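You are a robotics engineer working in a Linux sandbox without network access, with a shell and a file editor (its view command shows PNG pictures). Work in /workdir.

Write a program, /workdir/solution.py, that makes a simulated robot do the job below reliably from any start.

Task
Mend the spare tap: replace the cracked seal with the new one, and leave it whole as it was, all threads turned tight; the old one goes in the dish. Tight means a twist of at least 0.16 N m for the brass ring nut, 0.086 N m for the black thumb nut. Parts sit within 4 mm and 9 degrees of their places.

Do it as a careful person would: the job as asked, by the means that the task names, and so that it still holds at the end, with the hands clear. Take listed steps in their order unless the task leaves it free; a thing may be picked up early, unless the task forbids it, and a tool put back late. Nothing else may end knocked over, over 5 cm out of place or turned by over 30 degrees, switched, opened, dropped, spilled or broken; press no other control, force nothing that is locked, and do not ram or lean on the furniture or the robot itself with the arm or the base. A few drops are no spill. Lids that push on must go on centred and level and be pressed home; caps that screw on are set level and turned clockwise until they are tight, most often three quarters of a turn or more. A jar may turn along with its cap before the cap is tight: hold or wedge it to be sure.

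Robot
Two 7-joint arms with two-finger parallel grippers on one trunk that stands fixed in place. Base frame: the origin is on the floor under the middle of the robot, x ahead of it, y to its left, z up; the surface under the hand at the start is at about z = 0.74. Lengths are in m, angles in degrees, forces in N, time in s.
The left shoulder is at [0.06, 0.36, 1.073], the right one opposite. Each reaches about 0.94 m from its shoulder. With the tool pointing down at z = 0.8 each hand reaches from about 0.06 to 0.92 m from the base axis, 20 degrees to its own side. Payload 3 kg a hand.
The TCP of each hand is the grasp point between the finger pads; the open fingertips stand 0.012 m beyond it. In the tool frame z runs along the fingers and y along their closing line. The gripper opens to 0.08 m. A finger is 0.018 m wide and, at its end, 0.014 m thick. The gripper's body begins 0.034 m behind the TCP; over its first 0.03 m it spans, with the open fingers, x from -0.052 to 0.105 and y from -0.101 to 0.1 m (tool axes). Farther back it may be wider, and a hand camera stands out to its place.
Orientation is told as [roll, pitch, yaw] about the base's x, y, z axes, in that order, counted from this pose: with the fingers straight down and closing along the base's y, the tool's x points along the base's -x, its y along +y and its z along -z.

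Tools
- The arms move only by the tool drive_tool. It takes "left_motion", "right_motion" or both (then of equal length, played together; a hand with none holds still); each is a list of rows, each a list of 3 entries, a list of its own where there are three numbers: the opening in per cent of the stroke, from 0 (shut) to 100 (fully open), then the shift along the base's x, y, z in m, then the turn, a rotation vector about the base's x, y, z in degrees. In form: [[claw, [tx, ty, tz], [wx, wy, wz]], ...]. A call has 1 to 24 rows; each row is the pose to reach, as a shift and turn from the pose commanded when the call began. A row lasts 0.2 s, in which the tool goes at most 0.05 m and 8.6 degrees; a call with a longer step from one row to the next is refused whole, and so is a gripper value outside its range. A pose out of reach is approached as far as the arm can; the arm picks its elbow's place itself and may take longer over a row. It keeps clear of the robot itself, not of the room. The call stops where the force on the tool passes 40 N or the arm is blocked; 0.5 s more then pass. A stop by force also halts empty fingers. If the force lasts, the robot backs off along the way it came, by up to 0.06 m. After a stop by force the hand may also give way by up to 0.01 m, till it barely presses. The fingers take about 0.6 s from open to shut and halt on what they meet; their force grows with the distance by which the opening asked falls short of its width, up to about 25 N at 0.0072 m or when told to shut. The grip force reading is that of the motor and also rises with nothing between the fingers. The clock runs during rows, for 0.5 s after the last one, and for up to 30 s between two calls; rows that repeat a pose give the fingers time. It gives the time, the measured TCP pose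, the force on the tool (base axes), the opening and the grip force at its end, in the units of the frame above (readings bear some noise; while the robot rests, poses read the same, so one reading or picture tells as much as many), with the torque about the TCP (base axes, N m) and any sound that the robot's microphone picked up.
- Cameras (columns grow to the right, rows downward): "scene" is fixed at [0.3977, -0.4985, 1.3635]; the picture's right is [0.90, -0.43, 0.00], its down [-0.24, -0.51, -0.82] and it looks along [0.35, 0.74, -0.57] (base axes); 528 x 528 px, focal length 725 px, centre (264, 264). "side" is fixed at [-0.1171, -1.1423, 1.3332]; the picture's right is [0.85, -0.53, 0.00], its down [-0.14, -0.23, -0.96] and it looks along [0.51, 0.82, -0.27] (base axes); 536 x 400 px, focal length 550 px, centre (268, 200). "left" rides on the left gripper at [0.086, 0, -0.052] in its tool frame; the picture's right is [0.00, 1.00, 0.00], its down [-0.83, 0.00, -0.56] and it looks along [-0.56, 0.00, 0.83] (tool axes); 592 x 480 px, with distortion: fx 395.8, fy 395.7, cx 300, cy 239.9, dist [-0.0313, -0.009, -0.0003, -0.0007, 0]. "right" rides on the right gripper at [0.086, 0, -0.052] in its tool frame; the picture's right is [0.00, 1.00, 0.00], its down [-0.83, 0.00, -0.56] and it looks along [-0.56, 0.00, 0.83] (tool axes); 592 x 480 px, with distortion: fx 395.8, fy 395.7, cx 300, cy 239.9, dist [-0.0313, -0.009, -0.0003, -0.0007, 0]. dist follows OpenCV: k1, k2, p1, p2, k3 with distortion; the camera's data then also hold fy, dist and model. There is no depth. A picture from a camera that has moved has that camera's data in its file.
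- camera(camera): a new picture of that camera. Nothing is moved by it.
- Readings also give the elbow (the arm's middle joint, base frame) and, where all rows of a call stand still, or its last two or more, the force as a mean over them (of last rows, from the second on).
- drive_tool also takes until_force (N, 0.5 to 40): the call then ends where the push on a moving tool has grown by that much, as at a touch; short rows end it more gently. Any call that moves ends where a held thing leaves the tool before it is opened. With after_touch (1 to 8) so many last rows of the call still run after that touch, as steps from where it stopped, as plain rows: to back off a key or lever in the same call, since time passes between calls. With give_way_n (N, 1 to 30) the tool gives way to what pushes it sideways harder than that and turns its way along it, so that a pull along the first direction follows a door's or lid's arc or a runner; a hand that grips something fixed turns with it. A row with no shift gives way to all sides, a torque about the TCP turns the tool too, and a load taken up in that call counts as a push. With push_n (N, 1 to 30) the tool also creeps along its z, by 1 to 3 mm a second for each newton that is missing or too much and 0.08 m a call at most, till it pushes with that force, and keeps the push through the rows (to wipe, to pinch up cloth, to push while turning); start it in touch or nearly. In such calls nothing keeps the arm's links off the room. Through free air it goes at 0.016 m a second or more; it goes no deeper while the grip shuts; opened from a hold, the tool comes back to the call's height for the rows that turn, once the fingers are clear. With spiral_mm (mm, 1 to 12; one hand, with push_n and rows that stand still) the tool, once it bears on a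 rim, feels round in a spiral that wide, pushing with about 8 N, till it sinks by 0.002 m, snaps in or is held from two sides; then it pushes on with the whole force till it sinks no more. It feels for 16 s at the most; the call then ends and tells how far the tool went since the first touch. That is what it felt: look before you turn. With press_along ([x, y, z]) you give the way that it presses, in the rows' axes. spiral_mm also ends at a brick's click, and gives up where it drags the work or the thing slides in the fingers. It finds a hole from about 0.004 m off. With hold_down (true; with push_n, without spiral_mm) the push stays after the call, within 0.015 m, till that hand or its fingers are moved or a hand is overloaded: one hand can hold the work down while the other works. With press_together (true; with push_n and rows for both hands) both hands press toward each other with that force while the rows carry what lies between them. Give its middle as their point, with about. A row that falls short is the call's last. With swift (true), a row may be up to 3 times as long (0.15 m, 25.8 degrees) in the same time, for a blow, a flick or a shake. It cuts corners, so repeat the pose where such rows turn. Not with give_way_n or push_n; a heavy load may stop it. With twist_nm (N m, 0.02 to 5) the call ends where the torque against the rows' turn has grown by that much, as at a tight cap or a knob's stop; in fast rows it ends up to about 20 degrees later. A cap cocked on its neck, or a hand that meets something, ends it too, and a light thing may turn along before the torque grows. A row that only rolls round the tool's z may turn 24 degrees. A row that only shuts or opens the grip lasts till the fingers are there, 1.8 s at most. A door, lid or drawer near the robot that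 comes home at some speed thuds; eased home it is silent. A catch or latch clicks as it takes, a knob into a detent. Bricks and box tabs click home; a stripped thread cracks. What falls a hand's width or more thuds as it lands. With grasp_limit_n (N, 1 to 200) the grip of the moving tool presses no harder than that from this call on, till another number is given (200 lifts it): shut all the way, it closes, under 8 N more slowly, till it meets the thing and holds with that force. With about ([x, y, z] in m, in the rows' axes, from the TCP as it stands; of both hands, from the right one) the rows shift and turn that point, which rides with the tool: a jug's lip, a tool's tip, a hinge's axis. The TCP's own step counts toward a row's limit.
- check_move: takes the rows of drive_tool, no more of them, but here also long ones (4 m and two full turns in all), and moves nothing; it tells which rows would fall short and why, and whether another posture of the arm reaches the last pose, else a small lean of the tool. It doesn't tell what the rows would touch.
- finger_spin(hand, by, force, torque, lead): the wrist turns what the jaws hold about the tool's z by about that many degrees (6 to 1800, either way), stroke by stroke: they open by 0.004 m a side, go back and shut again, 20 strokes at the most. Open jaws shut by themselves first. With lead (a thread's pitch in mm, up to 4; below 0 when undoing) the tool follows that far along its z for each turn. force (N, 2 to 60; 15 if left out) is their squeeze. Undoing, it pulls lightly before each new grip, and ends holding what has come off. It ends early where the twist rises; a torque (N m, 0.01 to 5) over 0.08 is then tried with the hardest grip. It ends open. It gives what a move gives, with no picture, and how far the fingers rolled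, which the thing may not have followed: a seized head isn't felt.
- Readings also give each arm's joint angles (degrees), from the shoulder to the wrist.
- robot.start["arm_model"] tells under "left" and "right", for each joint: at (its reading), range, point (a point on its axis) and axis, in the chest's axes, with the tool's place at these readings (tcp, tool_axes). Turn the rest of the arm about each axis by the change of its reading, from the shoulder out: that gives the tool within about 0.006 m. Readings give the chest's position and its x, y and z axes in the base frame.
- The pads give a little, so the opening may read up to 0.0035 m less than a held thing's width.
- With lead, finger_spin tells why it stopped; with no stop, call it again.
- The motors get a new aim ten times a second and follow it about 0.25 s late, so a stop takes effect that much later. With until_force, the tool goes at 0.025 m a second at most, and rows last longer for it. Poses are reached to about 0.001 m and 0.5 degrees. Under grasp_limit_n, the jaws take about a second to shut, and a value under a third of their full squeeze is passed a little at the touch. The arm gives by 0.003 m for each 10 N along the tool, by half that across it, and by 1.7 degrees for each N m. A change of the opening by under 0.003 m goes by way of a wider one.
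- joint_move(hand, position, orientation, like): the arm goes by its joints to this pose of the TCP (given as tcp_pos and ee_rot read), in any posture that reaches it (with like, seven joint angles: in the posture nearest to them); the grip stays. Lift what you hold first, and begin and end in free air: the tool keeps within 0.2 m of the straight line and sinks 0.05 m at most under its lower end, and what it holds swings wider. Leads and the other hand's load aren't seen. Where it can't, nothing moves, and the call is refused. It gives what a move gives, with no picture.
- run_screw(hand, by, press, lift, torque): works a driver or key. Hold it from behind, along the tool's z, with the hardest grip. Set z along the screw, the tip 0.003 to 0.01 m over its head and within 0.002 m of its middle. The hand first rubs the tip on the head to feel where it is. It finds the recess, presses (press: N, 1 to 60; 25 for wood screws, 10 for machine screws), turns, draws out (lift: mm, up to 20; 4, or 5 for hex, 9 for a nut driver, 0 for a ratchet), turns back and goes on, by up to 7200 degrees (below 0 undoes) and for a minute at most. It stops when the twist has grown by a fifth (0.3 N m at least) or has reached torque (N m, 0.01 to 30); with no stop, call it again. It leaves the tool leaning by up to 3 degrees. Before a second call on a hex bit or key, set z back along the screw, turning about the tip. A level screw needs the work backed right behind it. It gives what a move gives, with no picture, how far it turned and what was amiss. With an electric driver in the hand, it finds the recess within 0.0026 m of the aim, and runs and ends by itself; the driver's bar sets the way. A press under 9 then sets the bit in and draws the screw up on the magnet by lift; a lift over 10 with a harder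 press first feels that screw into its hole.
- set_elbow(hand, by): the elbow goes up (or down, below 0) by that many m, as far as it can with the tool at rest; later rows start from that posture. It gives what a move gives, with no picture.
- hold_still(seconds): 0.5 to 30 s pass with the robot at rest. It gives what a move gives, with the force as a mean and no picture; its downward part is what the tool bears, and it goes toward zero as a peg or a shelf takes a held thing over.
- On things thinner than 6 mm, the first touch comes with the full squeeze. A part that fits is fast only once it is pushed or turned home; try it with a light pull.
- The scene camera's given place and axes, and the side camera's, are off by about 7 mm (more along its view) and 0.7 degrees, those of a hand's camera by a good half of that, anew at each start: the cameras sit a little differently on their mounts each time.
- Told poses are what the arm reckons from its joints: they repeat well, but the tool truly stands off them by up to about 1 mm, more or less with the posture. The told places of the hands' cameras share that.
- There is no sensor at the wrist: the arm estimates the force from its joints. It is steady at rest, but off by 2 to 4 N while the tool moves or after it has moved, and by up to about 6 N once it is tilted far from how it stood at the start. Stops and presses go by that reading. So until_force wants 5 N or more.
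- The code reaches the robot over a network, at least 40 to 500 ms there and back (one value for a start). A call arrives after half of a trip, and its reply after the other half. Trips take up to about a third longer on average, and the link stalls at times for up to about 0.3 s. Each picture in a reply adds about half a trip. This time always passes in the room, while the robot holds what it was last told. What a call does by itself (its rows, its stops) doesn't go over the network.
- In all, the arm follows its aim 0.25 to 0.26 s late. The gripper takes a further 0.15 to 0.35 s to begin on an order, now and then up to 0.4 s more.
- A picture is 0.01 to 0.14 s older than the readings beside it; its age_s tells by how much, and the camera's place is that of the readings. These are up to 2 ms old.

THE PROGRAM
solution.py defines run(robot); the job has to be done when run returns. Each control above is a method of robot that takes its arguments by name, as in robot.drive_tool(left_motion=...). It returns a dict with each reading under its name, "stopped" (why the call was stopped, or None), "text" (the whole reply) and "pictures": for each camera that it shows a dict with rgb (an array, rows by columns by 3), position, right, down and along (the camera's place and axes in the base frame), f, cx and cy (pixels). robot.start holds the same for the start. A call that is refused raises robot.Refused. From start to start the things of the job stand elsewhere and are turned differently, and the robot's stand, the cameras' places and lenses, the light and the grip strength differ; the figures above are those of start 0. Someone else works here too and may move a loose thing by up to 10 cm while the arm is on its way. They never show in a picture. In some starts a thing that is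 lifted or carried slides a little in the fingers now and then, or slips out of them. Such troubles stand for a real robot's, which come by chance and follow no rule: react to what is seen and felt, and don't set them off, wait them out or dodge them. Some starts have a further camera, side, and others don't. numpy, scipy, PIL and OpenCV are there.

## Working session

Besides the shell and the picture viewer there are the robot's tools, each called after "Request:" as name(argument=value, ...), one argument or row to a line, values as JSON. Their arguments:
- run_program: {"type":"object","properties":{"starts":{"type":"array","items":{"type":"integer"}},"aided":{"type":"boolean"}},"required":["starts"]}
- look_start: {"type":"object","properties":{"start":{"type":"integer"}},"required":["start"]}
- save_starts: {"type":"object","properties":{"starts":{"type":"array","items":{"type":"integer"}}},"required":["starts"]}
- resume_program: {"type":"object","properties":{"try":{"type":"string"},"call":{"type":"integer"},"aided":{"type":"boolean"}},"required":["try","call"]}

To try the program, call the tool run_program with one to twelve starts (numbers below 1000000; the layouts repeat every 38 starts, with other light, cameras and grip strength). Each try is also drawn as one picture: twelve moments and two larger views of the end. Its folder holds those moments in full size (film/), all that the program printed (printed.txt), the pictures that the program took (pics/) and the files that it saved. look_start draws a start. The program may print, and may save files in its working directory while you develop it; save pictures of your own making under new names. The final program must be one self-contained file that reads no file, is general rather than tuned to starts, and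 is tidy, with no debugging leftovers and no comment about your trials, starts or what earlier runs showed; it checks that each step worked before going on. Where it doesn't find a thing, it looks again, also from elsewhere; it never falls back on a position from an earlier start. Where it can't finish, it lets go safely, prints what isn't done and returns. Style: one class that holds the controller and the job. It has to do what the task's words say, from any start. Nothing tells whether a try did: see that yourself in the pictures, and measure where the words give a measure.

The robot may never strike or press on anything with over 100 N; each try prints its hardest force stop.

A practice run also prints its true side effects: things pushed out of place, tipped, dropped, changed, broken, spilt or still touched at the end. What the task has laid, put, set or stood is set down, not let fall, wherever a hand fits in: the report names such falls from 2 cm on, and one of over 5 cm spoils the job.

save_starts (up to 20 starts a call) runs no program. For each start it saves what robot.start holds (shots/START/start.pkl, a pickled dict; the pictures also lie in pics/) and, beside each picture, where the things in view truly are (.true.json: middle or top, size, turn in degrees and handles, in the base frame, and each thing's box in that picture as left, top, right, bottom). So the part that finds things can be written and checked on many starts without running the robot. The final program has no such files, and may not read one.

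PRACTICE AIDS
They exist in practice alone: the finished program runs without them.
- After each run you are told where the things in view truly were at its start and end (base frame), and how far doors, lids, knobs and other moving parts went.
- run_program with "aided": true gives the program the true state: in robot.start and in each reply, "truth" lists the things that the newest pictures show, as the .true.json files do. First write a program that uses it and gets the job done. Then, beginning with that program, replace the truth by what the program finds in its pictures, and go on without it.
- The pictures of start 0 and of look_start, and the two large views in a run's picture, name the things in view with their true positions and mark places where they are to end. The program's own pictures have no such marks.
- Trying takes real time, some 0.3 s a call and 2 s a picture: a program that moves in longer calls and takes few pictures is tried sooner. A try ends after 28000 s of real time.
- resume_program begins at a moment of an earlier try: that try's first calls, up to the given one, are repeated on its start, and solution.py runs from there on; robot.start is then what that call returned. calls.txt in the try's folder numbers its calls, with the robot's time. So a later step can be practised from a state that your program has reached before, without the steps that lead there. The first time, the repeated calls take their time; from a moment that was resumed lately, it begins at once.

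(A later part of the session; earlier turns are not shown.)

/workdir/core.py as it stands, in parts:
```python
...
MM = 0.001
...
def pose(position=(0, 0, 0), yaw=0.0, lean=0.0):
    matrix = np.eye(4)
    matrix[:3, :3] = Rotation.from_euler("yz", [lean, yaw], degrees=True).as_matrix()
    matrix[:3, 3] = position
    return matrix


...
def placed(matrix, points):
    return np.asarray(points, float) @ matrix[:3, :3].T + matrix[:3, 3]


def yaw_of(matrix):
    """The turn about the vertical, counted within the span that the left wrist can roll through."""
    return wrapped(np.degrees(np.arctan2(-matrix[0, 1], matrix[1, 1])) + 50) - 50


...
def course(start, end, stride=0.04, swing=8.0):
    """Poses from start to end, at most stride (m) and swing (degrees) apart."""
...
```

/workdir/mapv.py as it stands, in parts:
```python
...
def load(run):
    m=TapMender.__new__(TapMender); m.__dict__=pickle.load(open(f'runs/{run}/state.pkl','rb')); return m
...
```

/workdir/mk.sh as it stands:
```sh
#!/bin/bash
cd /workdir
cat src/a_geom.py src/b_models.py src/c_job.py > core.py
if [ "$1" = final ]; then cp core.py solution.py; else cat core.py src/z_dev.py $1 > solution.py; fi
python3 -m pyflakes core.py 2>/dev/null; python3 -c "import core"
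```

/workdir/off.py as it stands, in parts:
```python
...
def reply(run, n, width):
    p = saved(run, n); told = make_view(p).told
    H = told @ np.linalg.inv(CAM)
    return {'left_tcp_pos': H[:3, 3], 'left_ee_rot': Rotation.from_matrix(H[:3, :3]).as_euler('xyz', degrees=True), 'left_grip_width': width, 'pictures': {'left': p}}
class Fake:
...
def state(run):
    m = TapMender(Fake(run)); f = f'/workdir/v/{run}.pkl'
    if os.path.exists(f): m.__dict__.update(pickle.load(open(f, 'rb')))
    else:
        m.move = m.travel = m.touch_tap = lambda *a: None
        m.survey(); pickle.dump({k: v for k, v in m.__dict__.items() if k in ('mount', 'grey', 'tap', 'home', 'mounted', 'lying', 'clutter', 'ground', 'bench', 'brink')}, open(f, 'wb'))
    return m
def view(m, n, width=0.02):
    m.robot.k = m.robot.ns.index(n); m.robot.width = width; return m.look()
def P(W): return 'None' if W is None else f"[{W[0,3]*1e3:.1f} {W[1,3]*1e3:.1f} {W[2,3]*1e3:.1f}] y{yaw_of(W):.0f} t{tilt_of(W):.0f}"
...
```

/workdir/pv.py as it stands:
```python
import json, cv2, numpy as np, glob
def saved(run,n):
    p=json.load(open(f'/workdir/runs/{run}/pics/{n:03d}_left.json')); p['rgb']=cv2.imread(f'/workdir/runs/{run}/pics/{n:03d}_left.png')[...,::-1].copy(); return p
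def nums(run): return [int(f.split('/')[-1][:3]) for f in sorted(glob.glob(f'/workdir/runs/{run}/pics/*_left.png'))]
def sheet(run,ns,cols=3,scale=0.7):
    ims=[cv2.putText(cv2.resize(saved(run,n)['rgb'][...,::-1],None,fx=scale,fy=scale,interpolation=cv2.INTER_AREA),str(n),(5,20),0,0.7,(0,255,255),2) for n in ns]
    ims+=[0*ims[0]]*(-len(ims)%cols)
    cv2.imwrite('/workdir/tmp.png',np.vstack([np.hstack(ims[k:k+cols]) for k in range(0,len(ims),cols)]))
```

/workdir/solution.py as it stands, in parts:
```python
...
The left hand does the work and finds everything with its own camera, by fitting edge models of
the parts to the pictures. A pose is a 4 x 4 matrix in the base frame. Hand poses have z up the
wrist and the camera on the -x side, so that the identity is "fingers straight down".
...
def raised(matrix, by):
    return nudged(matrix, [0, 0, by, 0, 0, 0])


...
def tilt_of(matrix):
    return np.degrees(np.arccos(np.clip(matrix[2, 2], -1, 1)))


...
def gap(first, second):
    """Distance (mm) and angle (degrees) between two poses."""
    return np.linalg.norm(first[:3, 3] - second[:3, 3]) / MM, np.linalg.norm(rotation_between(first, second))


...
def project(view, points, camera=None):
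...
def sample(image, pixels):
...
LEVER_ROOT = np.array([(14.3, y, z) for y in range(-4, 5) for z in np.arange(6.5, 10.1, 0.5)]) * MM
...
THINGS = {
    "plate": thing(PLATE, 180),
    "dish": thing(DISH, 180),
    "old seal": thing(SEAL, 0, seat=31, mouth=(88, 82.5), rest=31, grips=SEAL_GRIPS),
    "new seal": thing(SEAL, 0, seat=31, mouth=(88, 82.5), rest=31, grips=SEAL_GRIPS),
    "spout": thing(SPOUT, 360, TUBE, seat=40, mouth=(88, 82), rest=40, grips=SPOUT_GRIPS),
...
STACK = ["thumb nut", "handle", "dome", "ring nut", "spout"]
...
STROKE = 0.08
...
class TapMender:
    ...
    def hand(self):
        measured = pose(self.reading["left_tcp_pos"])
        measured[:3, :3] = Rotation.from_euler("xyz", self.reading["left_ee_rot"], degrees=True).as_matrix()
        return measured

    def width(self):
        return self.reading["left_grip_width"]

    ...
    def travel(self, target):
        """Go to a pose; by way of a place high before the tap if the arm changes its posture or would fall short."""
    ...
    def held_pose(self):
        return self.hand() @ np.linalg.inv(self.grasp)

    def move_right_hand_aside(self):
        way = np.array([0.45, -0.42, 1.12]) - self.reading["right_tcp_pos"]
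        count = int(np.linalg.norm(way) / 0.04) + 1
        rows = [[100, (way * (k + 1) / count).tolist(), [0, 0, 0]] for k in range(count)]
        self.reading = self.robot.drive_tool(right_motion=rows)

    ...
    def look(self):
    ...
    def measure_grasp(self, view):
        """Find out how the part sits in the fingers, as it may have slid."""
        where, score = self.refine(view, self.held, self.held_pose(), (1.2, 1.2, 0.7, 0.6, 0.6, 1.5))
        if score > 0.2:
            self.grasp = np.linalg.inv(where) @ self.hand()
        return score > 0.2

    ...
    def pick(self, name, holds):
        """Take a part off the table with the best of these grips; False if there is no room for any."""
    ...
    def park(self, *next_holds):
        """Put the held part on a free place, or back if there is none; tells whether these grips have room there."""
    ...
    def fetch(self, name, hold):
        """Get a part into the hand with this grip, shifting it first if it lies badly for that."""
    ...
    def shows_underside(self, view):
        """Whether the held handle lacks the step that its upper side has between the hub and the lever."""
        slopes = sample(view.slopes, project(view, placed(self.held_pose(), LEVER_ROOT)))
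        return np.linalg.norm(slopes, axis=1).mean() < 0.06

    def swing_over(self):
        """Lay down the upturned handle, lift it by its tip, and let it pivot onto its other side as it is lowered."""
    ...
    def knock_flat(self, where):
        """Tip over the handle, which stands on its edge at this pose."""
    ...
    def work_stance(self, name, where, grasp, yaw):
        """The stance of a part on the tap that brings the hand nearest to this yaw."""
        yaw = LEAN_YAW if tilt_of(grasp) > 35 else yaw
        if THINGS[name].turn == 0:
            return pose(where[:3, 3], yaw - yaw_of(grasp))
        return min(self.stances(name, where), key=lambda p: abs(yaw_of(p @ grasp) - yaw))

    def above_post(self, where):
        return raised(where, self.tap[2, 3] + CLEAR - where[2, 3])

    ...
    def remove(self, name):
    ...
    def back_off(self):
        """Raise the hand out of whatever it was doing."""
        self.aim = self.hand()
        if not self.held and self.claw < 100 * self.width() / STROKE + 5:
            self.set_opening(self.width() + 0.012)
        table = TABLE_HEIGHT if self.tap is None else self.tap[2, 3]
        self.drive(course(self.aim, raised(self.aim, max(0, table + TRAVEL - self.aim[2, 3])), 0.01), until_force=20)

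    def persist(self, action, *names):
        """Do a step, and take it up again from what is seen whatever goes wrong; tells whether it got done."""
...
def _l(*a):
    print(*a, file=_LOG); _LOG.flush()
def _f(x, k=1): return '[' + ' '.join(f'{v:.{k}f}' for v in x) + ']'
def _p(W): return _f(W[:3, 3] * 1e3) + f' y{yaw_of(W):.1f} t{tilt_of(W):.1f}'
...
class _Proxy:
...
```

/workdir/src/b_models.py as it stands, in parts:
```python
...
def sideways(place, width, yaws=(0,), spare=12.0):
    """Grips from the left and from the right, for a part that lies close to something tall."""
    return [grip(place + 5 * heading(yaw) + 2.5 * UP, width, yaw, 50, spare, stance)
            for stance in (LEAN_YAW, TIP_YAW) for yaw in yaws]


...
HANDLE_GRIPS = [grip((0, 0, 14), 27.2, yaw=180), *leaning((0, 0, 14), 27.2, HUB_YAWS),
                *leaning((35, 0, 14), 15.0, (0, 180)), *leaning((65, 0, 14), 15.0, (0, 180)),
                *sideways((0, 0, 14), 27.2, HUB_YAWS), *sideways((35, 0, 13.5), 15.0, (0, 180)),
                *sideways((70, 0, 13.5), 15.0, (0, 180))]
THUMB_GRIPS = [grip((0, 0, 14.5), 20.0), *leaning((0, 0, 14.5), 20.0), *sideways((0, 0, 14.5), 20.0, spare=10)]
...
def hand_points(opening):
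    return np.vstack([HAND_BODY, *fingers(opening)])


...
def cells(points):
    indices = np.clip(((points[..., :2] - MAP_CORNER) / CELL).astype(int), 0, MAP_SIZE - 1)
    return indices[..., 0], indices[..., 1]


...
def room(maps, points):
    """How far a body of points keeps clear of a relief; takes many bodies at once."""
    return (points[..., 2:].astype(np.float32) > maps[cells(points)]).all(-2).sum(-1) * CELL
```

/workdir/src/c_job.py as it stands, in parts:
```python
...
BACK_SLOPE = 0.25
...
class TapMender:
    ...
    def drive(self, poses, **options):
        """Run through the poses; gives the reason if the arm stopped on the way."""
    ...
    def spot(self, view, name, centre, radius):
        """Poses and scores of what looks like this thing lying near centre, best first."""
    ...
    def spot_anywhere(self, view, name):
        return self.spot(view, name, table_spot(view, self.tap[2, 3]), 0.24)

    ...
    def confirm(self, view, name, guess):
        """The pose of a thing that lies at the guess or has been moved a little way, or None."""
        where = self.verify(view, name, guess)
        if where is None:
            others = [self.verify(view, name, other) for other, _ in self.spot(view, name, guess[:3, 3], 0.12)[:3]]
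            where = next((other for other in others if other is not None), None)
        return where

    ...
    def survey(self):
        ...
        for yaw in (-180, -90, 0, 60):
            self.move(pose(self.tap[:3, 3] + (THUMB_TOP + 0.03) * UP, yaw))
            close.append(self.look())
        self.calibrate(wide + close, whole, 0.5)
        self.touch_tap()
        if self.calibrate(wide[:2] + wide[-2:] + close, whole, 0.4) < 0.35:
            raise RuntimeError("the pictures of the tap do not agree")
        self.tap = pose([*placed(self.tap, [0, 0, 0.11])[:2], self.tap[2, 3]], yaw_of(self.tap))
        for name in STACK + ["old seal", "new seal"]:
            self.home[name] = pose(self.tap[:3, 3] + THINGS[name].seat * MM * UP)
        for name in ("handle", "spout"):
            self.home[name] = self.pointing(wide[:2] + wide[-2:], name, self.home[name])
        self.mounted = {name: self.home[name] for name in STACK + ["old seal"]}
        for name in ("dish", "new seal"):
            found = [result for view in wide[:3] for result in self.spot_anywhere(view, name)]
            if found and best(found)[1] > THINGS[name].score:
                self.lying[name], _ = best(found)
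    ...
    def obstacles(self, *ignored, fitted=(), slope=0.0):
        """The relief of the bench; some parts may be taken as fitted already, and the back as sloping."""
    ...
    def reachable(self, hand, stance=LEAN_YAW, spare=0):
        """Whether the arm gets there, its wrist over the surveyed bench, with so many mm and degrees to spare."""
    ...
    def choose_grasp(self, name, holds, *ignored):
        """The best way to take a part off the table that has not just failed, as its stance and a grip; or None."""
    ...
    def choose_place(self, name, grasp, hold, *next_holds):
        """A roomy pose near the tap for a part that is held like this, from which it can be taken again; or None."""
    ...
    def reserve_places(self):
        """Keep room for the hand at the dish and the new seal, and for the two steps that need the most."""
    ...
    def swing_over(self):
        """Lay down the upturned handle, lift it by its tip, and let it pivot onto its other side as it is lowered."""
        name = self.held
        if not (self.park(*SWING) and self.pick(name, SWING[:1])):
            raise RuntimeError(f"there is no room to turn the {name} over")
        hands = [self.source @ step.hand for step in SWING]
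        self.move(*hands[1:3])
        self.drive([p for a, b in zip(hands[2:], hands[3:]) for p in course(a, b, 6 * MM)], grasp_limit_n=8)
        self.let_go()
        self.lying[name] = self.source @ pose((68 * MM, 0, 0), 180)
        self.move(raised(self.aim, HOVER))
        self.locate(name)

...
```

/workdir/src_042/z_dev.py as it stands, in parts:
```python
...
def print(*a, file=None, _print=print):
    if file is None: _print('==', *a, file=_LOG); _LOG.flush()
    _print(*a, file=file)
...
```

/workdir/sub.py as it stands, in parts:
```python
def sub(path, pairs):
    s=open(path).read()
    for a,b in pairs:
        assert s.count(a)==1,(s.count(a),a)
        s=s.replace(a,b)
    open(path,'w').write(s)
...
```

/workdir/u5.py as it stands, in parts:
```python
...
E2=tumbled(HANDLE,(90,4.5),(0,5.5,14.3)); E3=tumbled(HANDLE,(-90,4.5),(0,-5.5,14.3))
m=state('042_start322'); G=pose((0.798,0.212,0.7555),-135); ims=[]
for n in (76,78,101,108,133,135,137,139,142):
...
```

```bash
cd /workdir && sed -n 28,66p runs/042_start322/calls.txt | tr '\n' ';'; echo; python3 - <<'EOF'
from off import *
for n in nums('042_start322')[12:22]:
    r=reply('042_start322',n,0.02); print(n,np.round(r['left_tcp_pos']*1e3),np.round(r['left_ee_rot']))
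m=state('042_start322'); print(P(m.tap),{k:P(v) for k,v in m.lying.items()})
EOF
grep -h "in the way" runs/04[0-2]*/printed.txt | sort | uniq -c; ls runs/042_start322; grep -h "feel" runs/041*/log.txt | grep -v STOP | wc -l;  grep -h "feel<set_down\|feel<pick" runs/04[01]*/log.txt runs/039*/log.txt | grep STOP | cut -c1-200 | head -20
```

```text
28 45.5 s drive_tool;29 46.4 s drive_tool;30 48.2 s drive_tool;31 66.0 s drive_tool;32 66.1 s camera;33 67.8 s drive_tool;34 69.6 s drive_tool;35 134.4 s finger_spin;36 207.3 s finger_spin;37 251.3 s finger_spin;38 252.6 s drive_tool;39 254.0 s drive_tool;40 260.0 s drive_tool;41 260.1 s camera;42 261.4 s drive_tool;43 263.5 s drive_tool;44 264.6 s drive_tool;45 269.4 s drive_tool;46 275.5 s drive_tool;47 275.6 s camera;48 276.8 s drive_tool;49 278.8 s drive_tool;50 279.9 s drive_tool;51 281.1 s drive_tool;52 281.2 s camera;53 285.4 s drive_tool;54 285.5 s camera;55 286.8 s drive_tool;56 288.4 s drive_tool;57 289.5 s drive_tool;58 292.1 s drive_tool;59 293.3 s drive_tool;60 295.1 s drive_tool;61 296.5 s drive_tool;62 296.6 s camera;63 300.1 s drive_tool;64 300.2 s camera;65 306.9 s drive_tool;66 306.9 s camera;
30 [795. 164. 909.] [ 0.  0. 60.]
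40 [796. 164. 911.] [ -0.  -0. -60.]
52 [705. 364. 786.] [-0.  0. -0.]
59 [747. 275. 786.] [   0.   -1. -100.]
65 [745. 276. 836.] [  -0.    0. -100.]
67 [795. 163. 911.] [-0. -0. -0.]
76 [796. 164. 922.] [-0. -0.  0.]
78 [ 605.  254. 1032.] [-0. -0.  0.]
80 [ 625.   63. 1001.] [ 0. -0. -0.]
83 [705. 384. 992.] [  0.  -0. -90.]
[795.4 164.6 740.0] y0 t0 {'dish': '[797.3 362.0 739.9] y78 t0', 'new seal': '[664.5 7.6 739.5] y0 t0'}
      1   something is in the way of the thumb nut
calls.txt
film
film.png
pics
printed.txt
solution.py
308
#240 796s feel<set_down<park left_=7 until=7.0 p[595.6 202.8 754.4] r[0.1 0.4 -139.3] F[-1 -1 -2] Tz0.16 w15.5  STOP stopped in row 7 (left hand): the force on the tool changed by as much as was asked
#88 592s feel<set_down<park left_=7 until=7.0 p[595.9 125.0 754.0] r[0.4 0.4 18.7] F[-0 -0 -1] Tz0.12 w44.6  STOP stopped in row 7 (left hand): the force on the tool changed by as much as was asked; t
#86 613s feel<set_down<park left_=7 until=7.0 p[685.1 404.6 755.2] r[0.4 0.3 -60.2] F[1 1 -1] Tz-0.04 w44.2  STOP stopped in row 7 (left hand): the force on the tool changed by as much as was asked; t
#120 672s feel<pick<test left_=5 until=7.0 p[631.9 447.3 769.4] r[-0.1 -21.7 59.5] F[-0 1 -1] Tz-0.05 w29.1  STOP stopped in row 5 (left hand): the force on the tool changed by as much as was asked; t
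#188 773s feel<set_down<park left_=7 until=7.0 p[618.2 58.5 754.0] r[0.0 0.2 39.8] F[2 -1 -1] Tz0.06 w3.7  STOP stopped in row 7 (left hand): the force on the tool changed by as much as was asked; the
#237 771s feel<set_down<park left_=7 until=7.0 p[641.2 134.1 756.1] r[0.1 -22.1 -19.6] F[1 -0 2] Tz-0.17 w44.2  STOP stopped in row 7 (left hand): the force on the tool changed by as much as was asked
#43 288s feel<set_down<park left_=7 until=7.0 p[655.2 235.5 757.1] r[-1.4 0.5 -20.0] F[-1 1 1] Tz0.20 w20.0  STOP stopped in row 7 (left hand): the force on the tool changed by as much as was asked; t
#157 698s feel<set_down<park left_=7 until=7.0 p[682.7 165.7 757.7] r[-0.1 -14.9 -21.0] F[1 -0 1] Tz0.33 w27.0  STOP stopped in row 7 (left hand): the force on the tool changed by as much as was asked
#186 747s feel<set_down<park left_=7 until=7.0 p[684.4 412.2 757.4] r[-0.2 30.8 -100.1] F[0 -0 0] Tz0.26 w44.5  STOP stopped in row 7 (left hand): the force on the tool changed by as much as was asked
#43 292s feel<set_down<park left_=7 until=7.0 p[673.8 295.6 755.3] r[-0.1 0.2 0.0] F[0 1 -0] Tz0.11 w19.8  STOP stopped in row 7 (left hand): the force on the tool changed by as much as was asked; the
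#115 621s feel<set_down<park left_=7 until=7.0 p[715.4 434.0 754.5] r[0.1 0.3 -0.2] F[2 -2 0] Tz0.06 w44.2  STOP stopped in row 7 (left hand): the force on the tool changed by as much as was asked; th
#216 781s feel<set_down<park left_=7 until=7.0 p[597.5 315.7 755.7] r[-0.2 15.2 19.8] F[1 -3 -0] Tz0.04 w45.5  STOP stopped in row 7 (left hand): the force on the tool changed by as much as was asked;
#88 585s feel<set_down<park left_=7 until=7.0 p[605.0 375.0 754.9] r[0.0 -0.1 -20.9] F[0 0 2] Tz0.04 w44.5  STOP stopped in row 7 (left hand): the force on the tool changed by as much as was asked; th
#183 742s feel<set_down<park left_=7 until=7.0 p[656.2 434.6 756.0] r[0.2 14.9 19.9] F[-0 -0 0] Tz0.07 w45.5  STOP stopped in row 7 (left hand): the force on the tool changed by as much as was asked; 
#98 625s feel<set_down<park left_=7 until=7.0 p[654.7 274.7 754.6] r[0.4 0.1 -0.9] F[-1 -1 2] Tz0.14 w44.2  STOP stopped in row 7 (left hand): the force on the tool changed by as much as was asked; th
#159 759s feel<set_down<park left_=7 until=7.0 p[663.5 376.4 754.3] r[0.1 -0.5 0.7] F[-1 0 3] Tz0.08 w6.1  STOP stopped in row 7 (left hand): the force on the tool changed by as much as was asked; the
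#69 320s feel<set_down<park left_=7 until=7.0 p[654.4 94.6 764.3] r[0.1 -0.5 -40.1] F[-3 0 3] Tz-0.06 w0.0  STOP stopped in row 6 (left hand): the force on the tool changed by as much as was asked; th
#255 899s feel<set_down<park left_=7 until=7.0 p[654.7 364.7 753.8] r[0.3 -0.4 -0.1] F[-1 -0 0] Tz-0.01 w48.0  STOP stopped in row 7 (left hand): the force on the tool changed by as much as was asked;
#43 271s feel<set_down<park left_=7 until=7.0 p[665.6 245.4 755.4] r[0.1 0.1 0.0] F[2 -2 1] Tz0.16 w19.7  STOP stopped in row 7 (left hand): the force on the tool changed by as much as was asked; the 
#56 294s feel<set_down<park left_=7 until=7.0 p[775.5 434.8 755.0] r[0.2 0.7 -40.1] F[1 0 0] Tz0.01 w27.0  STOP stopped in row 7 (left hand): the force on the tool changed by as much as was asked; the
```

```bash
cd /workdir && python3 - <<'EOF'
import cv2, numpy as np
r='runs/042_start322/pics/'
ims=[cv2.imread(r+f'{n:03d}_left.png') for n in (10,52,59)]
cv2.imwrite('tmp.png',np.hstack([cv2.resize(i,None,fx=0.75,fy=0.75,interpolation=cv2.INTER_AREA) for i in ims]))
EOF
```

```text
(no output)
```

View /workdir/tmp.png

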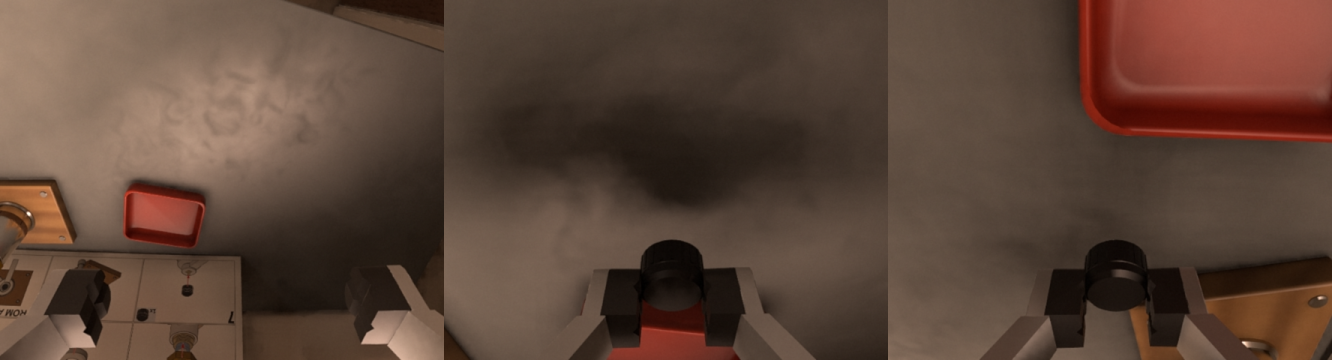

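```bash
cd /workdir && python3 - <<'EOF'
from off import *
m=state('042_start322'); print(P(m.lying['dish']))
for n in (8,10,59,65,78,83,85,87):
    v=view(m,n); print(n,[(P(w),round(float(s),2)) for w,s in m.spot(v,'dish',m.lying['dish'][:3,3],0.14)[:2]])
EOF
```

```text
[797.3 362.0 739.9] y78 t0
8 [('[797.2 362.0 739.9] y78 t0', 0.6), ('[779.0 365.5 740.0] y79 t0', 0.38)]
10 [('[797.7 362.4 740.2] y78 t0', 0.57), ('[776.9 366.9 739.9] y78 t0', 0.35)]
59 []
65 [('[797.1 362.2 740.2] y78 t0', 0.38)]
78 [('[797.1 362.1 740.0] y78 t0', 0.59), ('[779.6 365.8 739.8] y78 t0', 0.37)]
83 [('[798.2 362.7 740.3] y78 t0', 0.55), ('[787.9 365.9 740.1] y78 t0', 0.32)]
85 []
87 []
```

```bash
cd /workdir && cat > p3.py <<'EOF'
from sub import sub
sub('src/c_job.py', [('''        self.drive([p for a, b in zip(hands[2:], hands[3:]) for p in course(a, b, 6 * MM)], grasp_limit_n=8)
''', '''        for hand in hands[3:]:
            self.drive(course(self.aim, hand, 6 * MM), grasp_limit_n=8)
''')])
EOF
python3 p3.py && ./mk.sh && cat > u9.py <<'EOF'
from off import *
m=state('042_start322'); m.reserve_places(); m.ever_lost.add('handle'); m.mounted.pop('handle'); m.mounted.pop('thumb nut')
m.lying['thumb nut']=pose((0.745,0.276,0.74))
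for n in (76,78,80,83,85,87,101,108):
    v=view(m,n,0.05); f=m.spot_anywhere(v,'handle'); print(n,[(P(w),round(float(s),2)) for w,s in f[:3]], P(m.confirm(v,'handle',pose((0.795,0.212,0.7555),-135))))
m.lying['handle']=pose((0.793,0.2116,0.7555),-132)
def show():
    m.missed=[]
    for _ in range(4):
        c=m.choose_grasp('handle',HANDLE_GRIPS)
        if not c: print('  none'); break
        h=c[0]@c[1].hand; print('  ',HANDLE_GRIPS.index(c[1]) if 0 else [k for k,g in enumerate(HANDLE_GRIPS) if g is c[1]],P(h),room(m.obstacles('handle','plate'),placed(h,hand_points(c[1].open))),P(m.choose_place('handle',c[1].hand,c[1],HANDLE_GRIPS[0]))); m.missed.append(h)
print('all mounted'); show()
m.mounted={'old seal':m.mounted['old seal']}; print('bare'); show()
EOF
python3 u9.py
```

```text
76 [('[796.8 215.9 755.6] y-131 t0', 0.4), ('[802.6 219.2 740.1] y-131 t0', 0.37)] [792.9 211.4 755.5] y-131 t0
78 [('[792.5 212.0 756.0] y-132 t0', 0.49), ('[843.0 398.7 739.8] y-99 t0', 0.31), ('[842.0 392.9 739.6] y-99 t0', 0.31)] [793.1 211.7 755.5] y-132 t0
80 [('[801.9 -156.1 740.0] y-40 t0', 0.26), ('[790.5 53.0 740.2] y61 t0', 0.25), ('[845.9 137.2 740.0] y-114 t0', 0.25)] [793.4 212.5 755.5] y-132 t0
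83 [('[797.4 197.8 740.3] y-132 t0', 0.43), ('[796.5 217.0 755.9] y-131 t0', 0.34), ('[849.0 155.3 755.9] y85 t0', 0.33)] [792.9 212.1 755.5] y-132 t0
85 [] None
87 [('[788.9 -80.4 740.2] y-88 t0', 0.3), ('[773.0 -176.5 739.9] y88 t0', 0.26), ('[723.1 8.3 739.7] y55 t0', 0.23)] None
101 [('[807.2 212.4 739.9] y-135 t0', 0.26)] [793.1 211.5 755.5] y-132 t0
108 [('[792.6 211.7 755.3] y-132 t0', 0.4), ('[797.4 209.9 740.2] y-132 t0', 0.35), ('[839.4 300.9 740.0] y-194 t0', 0.26)] [792.6 211.7 755.5] y-132 t0
all mounted
  none
bare
  none
```

```bash
cd /workdir && cat > u10.py <<'EOF'
from off import *
m=state('042_start322'); m.reserve_places(); m.mounted.pop('handle'); m.mounted.pop('thumb nut')
m.lying['thumb nut']=pose((0.745,0.276,0.74))
W=m.lying['handle']=pose((0.793,0.2116,0.7555),-132)
print(yaw_of(m.home['spout']),yaw_of(m.home['handle']))
for tag in ('all','bare'):
    O=m.obstacles('handle','plate',slope=BACK_SLOPE)
    for x in (70,72,74,76):
        for sp in (12,8,6):
            h=sideways((x,0,13.5),15.0,(0,),sp)[1]; pts=placed(W@h.hand,hand_points(h.open)); bad=pts[pts[:,2]<=O[cells(pts)][:,0]]
            print(tag,x,sp,room(O,pts),m.reachable(W@h.hand,h.stance),len(bad),np.round(placed(np.linalg.inv(W@h.hand),bad[:3])*1e3).tolist())
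    m.mounted={'old seal':m.mounted['old seal']}
EOF
python3 u10.py
```

```text
-124.93919520451298 -180.3308479357508
all 70 12 0.0 True 244 [[-20.0, 31.0, 34.0], [-20.0, 31.0, 41.0], [-20.0, 31.0, 48.0]]
all 70 8 0.0 True 235 [[-20.0, 31.0, 34.0], [-20.0, 31.0, 41.0], [-20.0, 31.0, 48.0]]
all 70 6 0.0 True 228 [[-20.0, 31.0, 34.0], [-20.0, 31.0, 41.0], [-20.0, 31.0, 48.0]]
all 72 12 0.0 True 239 [[-20.0, 31.0, 34.0], [-20.0, 31.0, 41.0], [-20.0, 31.0, 48.0]]
all 72 8 0.0 True 226 [[-20.0, 31.0, 34.0], [-20.0, 31.0, 41.0], [-20.0, 31.0, 48.0]]
all 72 6 0.0 True 221 [[-20.0, 31.0, 34.0], [-20.0, 31.0, 41.0], [-20.0, 31.0, 48.0]]
all 74 12 0.0 True 232 [[-20.0, 31.0, 34.0], [-20.0, 31.0, 41.0], [-20.0, 31.0, 56.0]]
all 74 8 0.0 True 217 [[-20.0, 31.0, 34.0], [-20.0, 31.0, 41.0], [-20.0, 31.0, 56.0]]
all 74 6 0.0 True 215 [[-20.0, 31.0, 34.0], [-20.0, 31.0, 41.0], [-20.0, 31.0, 56.0]]
all 76 12 0.0 True 237 [[-20.0, 31.0, 34.0], [-20.0, 31.0, 41.0], [-20.0, 31.0, 48.0]]
all 76 8 0.0 True 221 [[-20.0, 31.0, 34.0], [-20.0, 31.0, 41.0], [-20.0, 31.0, 48.0]]
all 76 6 0.0 True 217 [[-20.0, 31.0, 34.0], [-20.0, 31.0, 41.0], [-20.0, 31.0, 48.0]]
bare 70 12 0.0 True 2 [[-9.0, 20.0, -12.0], [-9.0, 27.0, -12.0]]
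bare 70 8 0.0 True 3 [[-9.0, 18.0, -12.0], [-9.0, 25.0, -12.0], [-3.0, 25.0, -12.0]]
bare 70 6 0.0 True 3 [[-9.0, 17.0, -12.0], [-9.0, 24.0, -12.0], [-3.0, 24.0, -12.0]]
bare 72 12 0.0 True 1 [[-9.0, 27.0, -12.0]]
bare 72 8 0.0 True 2 [[-9.0, 18.0, -12.0], [-9.0, 25.0, -12.0]]
bare 72 6 0.0 True 1 [[-9.0, 24.0, -12.0]]
bare 74 12 0.003 True 0 []
bare 74 8 0.003 True 0 []
bare 74 6 0.0 True 1 [[-9.0, 24.0, -12.0]]
bare 76 12 0.003 True 0 []
bare 76 8 0.006 True 0 []
bare 76 6 0.006 True 0 []
```

```bash
cd /workdir && python3 - <<'EOF'
from sub import sub
sub('src/b_models.py', [('''*sideways((70, 0, 13.5), 15.0, (0, 180))]''', '''*sideways((76, 0, 13.5), 15.0, spare=8)]''')])
EOF
./mk.sh; cat drops.py; timeout 200 python3 drops.py 2>&1 | tail -90 | cut -c1-190
```

```text
import sys,re,glob
KEY={'new seal':'new seal','old seal':'cracked seal','spout':'swivel spout','ring nut':'brass ring nut','dome':'chrome dome','handle':'chrome handle','thumb nut':'black thumb nut'}
for f in sorted(sum([glob.glob(f'/workdir/runs/{p}*/log.txt') for p in sys.argv[1:]], [])):
    L=open(f).read().split('\n'); step=''; tap=re.search(r'^tap \[(\S+) (\S+)',open(f).read(),re.M); tx,ty=(float(tap[1]),float(tap[2])) if tap else (795,115)
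    for i,l in enumerate(L):
        if l.startswith('== ') and not l.startswith('==   '): step=l[3:]
        m=re.match(r'>> DROP (.*) at row (\d+) of (\d+)',l); real=re.match(r'==   the (.*) slipped',l) and not any('>> DROP' in x for x in L[i-14:i])
        if m or real:
            name=m[1] if m else re.match(r'==   the (.*) slipped',l)[1]; calls=0; T=None; P=None; n=None
            j0=i if m else max(k for k in range(i) if L[k].startswith('#'))
            for x in L[j0:]:
                if x.startswith('#'):
                    calls+=1; n=n or x.split()[0]
                    if P is None: P=re.search(r'p\[(\S+) (\S+) (\S+)\]',x)
                    if calls>5: break
                t=re.match(r'\s+T '+KEY[name]+r' \[(\S+) (\S+) (\S+)\] y(\S+) t(\S+) foot (\S+)',x)
                if t: T=t
            print(f.split('/')[3][9:],n,'REAL' if real else '', step[:16],'|',name,P and f'hand({float(P[1])-tx:.0f},{float(P[2])-ty:.0f},{float(P[3])-740:.0f})','->',T and f'({float(T[1])-tx:.0f},{float(T[2])-ty:.0f}) tilt {T[5]} foot {float(T[6])*1e3-740:.0f}')
```

```bash
cd /workdir && timeout 200 python3 drops.py 0 2>&1 | awk '{ $1=$1; print }' | cut -c1-150 | sort -t'|' -k2,2 | tail -120
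```

```text
110 #268 REAL fit the dome | dome hand(-111,-1,45) -> (-109,-2) tilt 0 foot 0
198 #69 REAL take off the dom | dome hand(-140,-19,24) -> (-139,-18) tilt 0 foot 0
107 #284 fit the dome | dome hand(-144,122,169) -> (-197,167) tilt 0 foot 0
101 #67 take off the dom | dome hand(-172,-163,170) -> (-93,-86) tilt 0 foot 0
37 #66 REAL take off the dom | dome hand(-189,-110,88) -> (-193,-102) tilt 0 foot 0
104 #241 fit the dome | dome hand(-200,150,139) -> (-199,151) tilt 0 foot 0
101 #152 REAL clear round the | dome hand(-200,290,90) -> (-690,169) tilt 180 foot -740
25 #233 REAL fit the dome | dome hand(-98,38,93) -> (-124,126) tilt 153 foot 1
103 #273 fit the dome | dome hand(0,0,169) -> (-1,1) tilt 0 foot 100
101 #53 take off the han | handle hand(-121,24,170) -> (-149,51) tilt 0 foot 0
111 #87 take off the han | handle hand(-140,260,90) -> (-176,268) tilt 0 foot 0
109 #53 take off the han | handle hand(-150,-200,90) -> (-157,-165) tilt 0 foot 0
17 #245 REAL fit the handle | handle hand(-150,19,45) -> (-164,-7) tilt 0 foot 0
110 #153 fit the new seal | new seal hand(-143,76,46) -> (-140,71) tilt 0 foot 0
105 #159 fit the new seal | new seal hand(-36,17,172) -> (-79,52) tilt 0 foot 0
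109 #155 fit the new seal | new seal hand(-50,189,90) -> (-49,208) tilt 0 foot 0
106 #140 put the old seal | old seal hand(-109,117,93) -> (-114,140) tilt 0 foot 4
100 #124 put the old seal | old seal hand(-112,122,113) -> (-152,57) tilt 180 foot 4
108 #108 take off the old | old seal hand(-2,4,62) -> (-1,-0) tilt 0 foot 31
103 #139 put the old seal | old seal hand(-51,172,113) -> (-47,161) tilt 0 foot 4
191 #82 REAL take off the rin | ring nut hand(-105,-38,133) -> (-156,129) tilt 180 foot 0
104 #85 take off the rin | ring nut hand(-181,320,121) -> (-186,333) tilt 0 foot 0
111 #117 take off the rin | ring nut hand(-190,170,89) -> (-190,170) tilt 0 foot 0
24 #81 REAL take off the rin | ring nut hand(-23,29,107) -> (-1,-0) tilt 0 foot 95
8 #91 REAL take off the rin | ring nut hand(-29,-19,100) -> (-0,-1) tilt 0 foot 95
107 #86 take off the rin | ring nut hand(-4,55,174) -> (0,-1) tilt 0 foot 95
0 #82 REAL take off the rin | ring nut hand(-44,160,170) -> (-7,51) tilt 0 foot 16
35 #193 REAL fit the ring nut | ring nut hand(-66,22,150) -> (-133,44) tilt 0 foot 0
0 #81 REAL take off the rin | ring nut hand(0,-2,136) -> (0,-1) tilt 0 foot 95
195 #81 REAL take off the rin | ring nut hand(1,-0,141) -> (1,0) tilt 0 foot 95
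107 #216 fit the spout | spout hand(-132,302,188) -> (-138,299) tilt 0 foot 0
110 #186 REAL fit the spout | spout hand(-139,-77,187) -> (-173,-96) tilt 0 foot 0
110 #202 fit the spout | spout hand(-145,-78,188) -> (-165,-102) tilt 0 foot 0
103 #206 fit the spout | spout hand(-168,262,62) -> (-171,255) tilt 0 foot 0
101 #110 take off the spo | spout hand(-31,-46,102) -> (-38,-54) tilt 2 foot 36
111 #131 take off the spo | spout hand(-53,284,188) -> (-53,198) tilt 119 foot -16
106 #40 take off the thu | thumb nut hand(-10,159,129) -> (-127,249) tilt 0 foot 0
107 #40 take off the thu | thumb nut hand(-111,11,169) -> (-75,227) tilt 180 foot 0
102 #87 cycle 2 | thumb nut hand(-12,64,148) -> (-70,152) tilt 0 foot 0
111 #40 take off the thu | thumb nut hand(-120,-38,169) -> (-53,-102) tilt 180 foot 0
103 #40 take off the thu | thumb nut hand(-120,137,170) -> (-169,20) tilt 180 foot 0
102 #119 cycle 4 | thumb nut hand(-18,86,147) -> (-11,60) tilt 0 foot 16
102 #40 take off the thu | thumb nut hand(-200,-20,90) -> (188,27) tilt 0 foot -740
102 #55 cycle 0 | thumb nut hand(-34,173,62) -> (-24,132) tilt 0 foot 0
102 #71 cycle 1 | thumb nut hand(-38,195,45) -> (-35,163) tilt 0 foot 0
102 #103 cycle 3 | thumb nut hand(-39,194,45) -> (-32,163) tilt 0 foot 0
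100 #88 REAL cycle 2 | thumb nut hand(-50,291,29) -> (-51,290) tilt 0 foot 0
105 #55 cycle 0 | thumb nut hand(-70,66,136) -> (-656,-194) tilt 90 foot -698
103 #55 cycle 0 | thumb nut hand(-89,6,157) -> (-406,259) tilt 87 foot -745
107 #352 fit the thumb nu | thumb nut hand(0,-1,165) -> (-45,-202) tilt 0 foot 0
104 #55 cycle 0 | thumb nut hand(0,54,158) -> (18,450) tilt 180 foot 0
100 #103 cycle 2 | thumb nut hand(0,89,147) -> (0,47) tilt 0 foot 16
101 #55 cycle 0 | thumb nut hand(0,89,148) -> (-2,61) tilt 0 foot 16
100 #71 cycle 1 | thumb nut hand(1,156,148) -> (-1,120) tilt 0 foot 0
100 #55 cycle 0 | thumb nut hand(1,246,138) -> (0,214) tilt 0 foot 0
```

```bash
cd /workdir && cat > src/y_swing.py <<'EOF'


def _band(m, tag):
    name = 'handle'
    m.fetch(name, HANDLE_GRIPS[0])
    m.travel(m.above_post(m.work_stance(name, m.home[name], m.grasp, 0)) @ m.grasp)
    view = m.look(); ok = m.measure_grasp(view)
    value = np.linalg.norm(sample(view.slopes, project(view, placed(m.held_pose(), LEVER_ROOT))), axis=1).mean()
    _l('>> BAND', tag, ok, round(float(value), 3), 'faint', round(view.faint, 3), 'call', m.robot.n)
    return m.shows_underside(view)


def _resumed(p, m):
    import base64, zlib
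    m.__dict__.update(_pk.loads(zlib.decompress(base64.b64decode(_STATE))))
    m.ground = cKDTree(m.ground)
    m.claw = 100 * m.width() / STROKE
    m.reserve_places()
    m.mounted.pop('thumb nut'); m.lying['thumb nut'] = pose((0.745, 0.276, 0.74))
    m.lost['handle'] = raised(m.mounted.pop('handle'), 0.03)
    for name in STACK[1:]:
        print('remove', name)
        if not m.persist(m.remove, name): return
    print('gather'); m.persist(m.gather)
    def right():
        if _band(m, 'resumed'):
            m.swing_over(); _band(m, 'after')
        m.park()
    m.persist(right)


def run(robot):
    p = _Proxy(robot); m = TapMender(p)
    if robot.start['time'] > 10: return _resumed(p, m)
    rng = np.random.default_rng(int(p.start['pictures']['scene']['rgb'].sum()) % 100000)
    m.move_right_hand_aside()
    if not m.persist(m.survey): return
    m.reserve_places()
    if not m.persist(m.remove, 'thumb nut'): return
    def attempt(tag, f):
        n0 = p.n
        try:
            f(); _l('>> DONE', tag, 'calls', n0, p.n)
        except Exception as e:
            _l('>> FAIL', tag, repr(e), 'calls', n0, p.n); m.missed.clear()
            try: m.back_off()
            except Exception as e: _l('>> BACK', repr(e))
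    attempt('first', lambda: _band(m, 'up'))
    m.ever_lost.add('handle')
    for tag in ('flipped', 'back'):
        attempt('swing ' + tag, lambda: (m.fetch('handle', HANDLE_GRIPS[0]), m.swing_over()))
        attempt('band ' + tag, lambda: _band(m, tag))
    def steep(name, holds):
        work = THINGS[name].grips[0]
        if m.held and m.held != name: m.park()
        for k in rng.permutation(len(holds)):
            hold = holds[k]
            if name == 'handle':
                m.fetch(name, work)
                if m.choose_place(name, m.grasp, m.hold, hold) is None: continue
                m.park(hold)
            if m.choose_grasp(name, [hold]) is None: continue
            tag = f'{name} at{_f(hold.hand[:3, 3] * 1e3, 0)} y{yaw_of(hold.hand):.0f} stance {hold.stance:.0f}'
            if not m.pick(name, [hold]):
                _l('>> STEEP', tag, 'BLOCKED'); m.missed.clear(); return
            w = m.width(); g = m.grasp.copy(); ok = m.measure_grasp(m.look()); d = gap(np.linalg.inv(g), np.linalg.inv(m.grasp))
            _l('>> STEEP', tag, f'w{w * 1e3:.1f} {ok} off {d[0]:.1f} {d[1]:.1f} hand {_p(m.hand())}')
            _l('>> PARKED', m.park(work)); return
        _l('>> STEEP', name, 'NOROOM')
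    S = lambda name: [g for g in THINGS[name].grips if tilt_of(g.hand) > 35]
    attempt('tip', lambda: steep('handle', S('handle')[-2:]))
    attempt('handle', lambda: steep('handle', S('handle')[:-2]))
    attempt('knock', lambda: (m.fetch('handle', HANDLE_GRIPS[0]), m.park(HANDLE_GRIPS[0]), m.knock_flat(m.lying['handle'])))
    attempt('dome off', lambda: m.remove('dome'))
    attempt('dome', lambda: steep('dome', S('dome')))
    name = ['thumb nut', 'new seal'][rng.integers(2)]
    attempt(name, lambda: steep(name, S(name)[-1:]))
    m.persist(m.withdraw)
    _l('tap', _p(m.tap))
EOF
python3 - <<'EOF'
import pickle, zlib, base64, numpy as np
d=pickle.load(open('/workdir/v/042_start322.pkl','rb')); d['ground']=np.array(d['ground'].data)
s=base64.b64encode(zlib.compress(pickle.dumps(d,protocol=4),9)).decode(); print(len(s))
open('/workdir/src/y_swing_full.py','w').write(open('/workdir/src/y_swing.py').read()+f'\n_STATE = "{s}"\n')
EOF
./mk.sh src/y_swing_full.py && python3 -m pyflakes solution.py | head; python3 -c "import solution"
```

```text
22312
python3.13: No module named pyflakes
```

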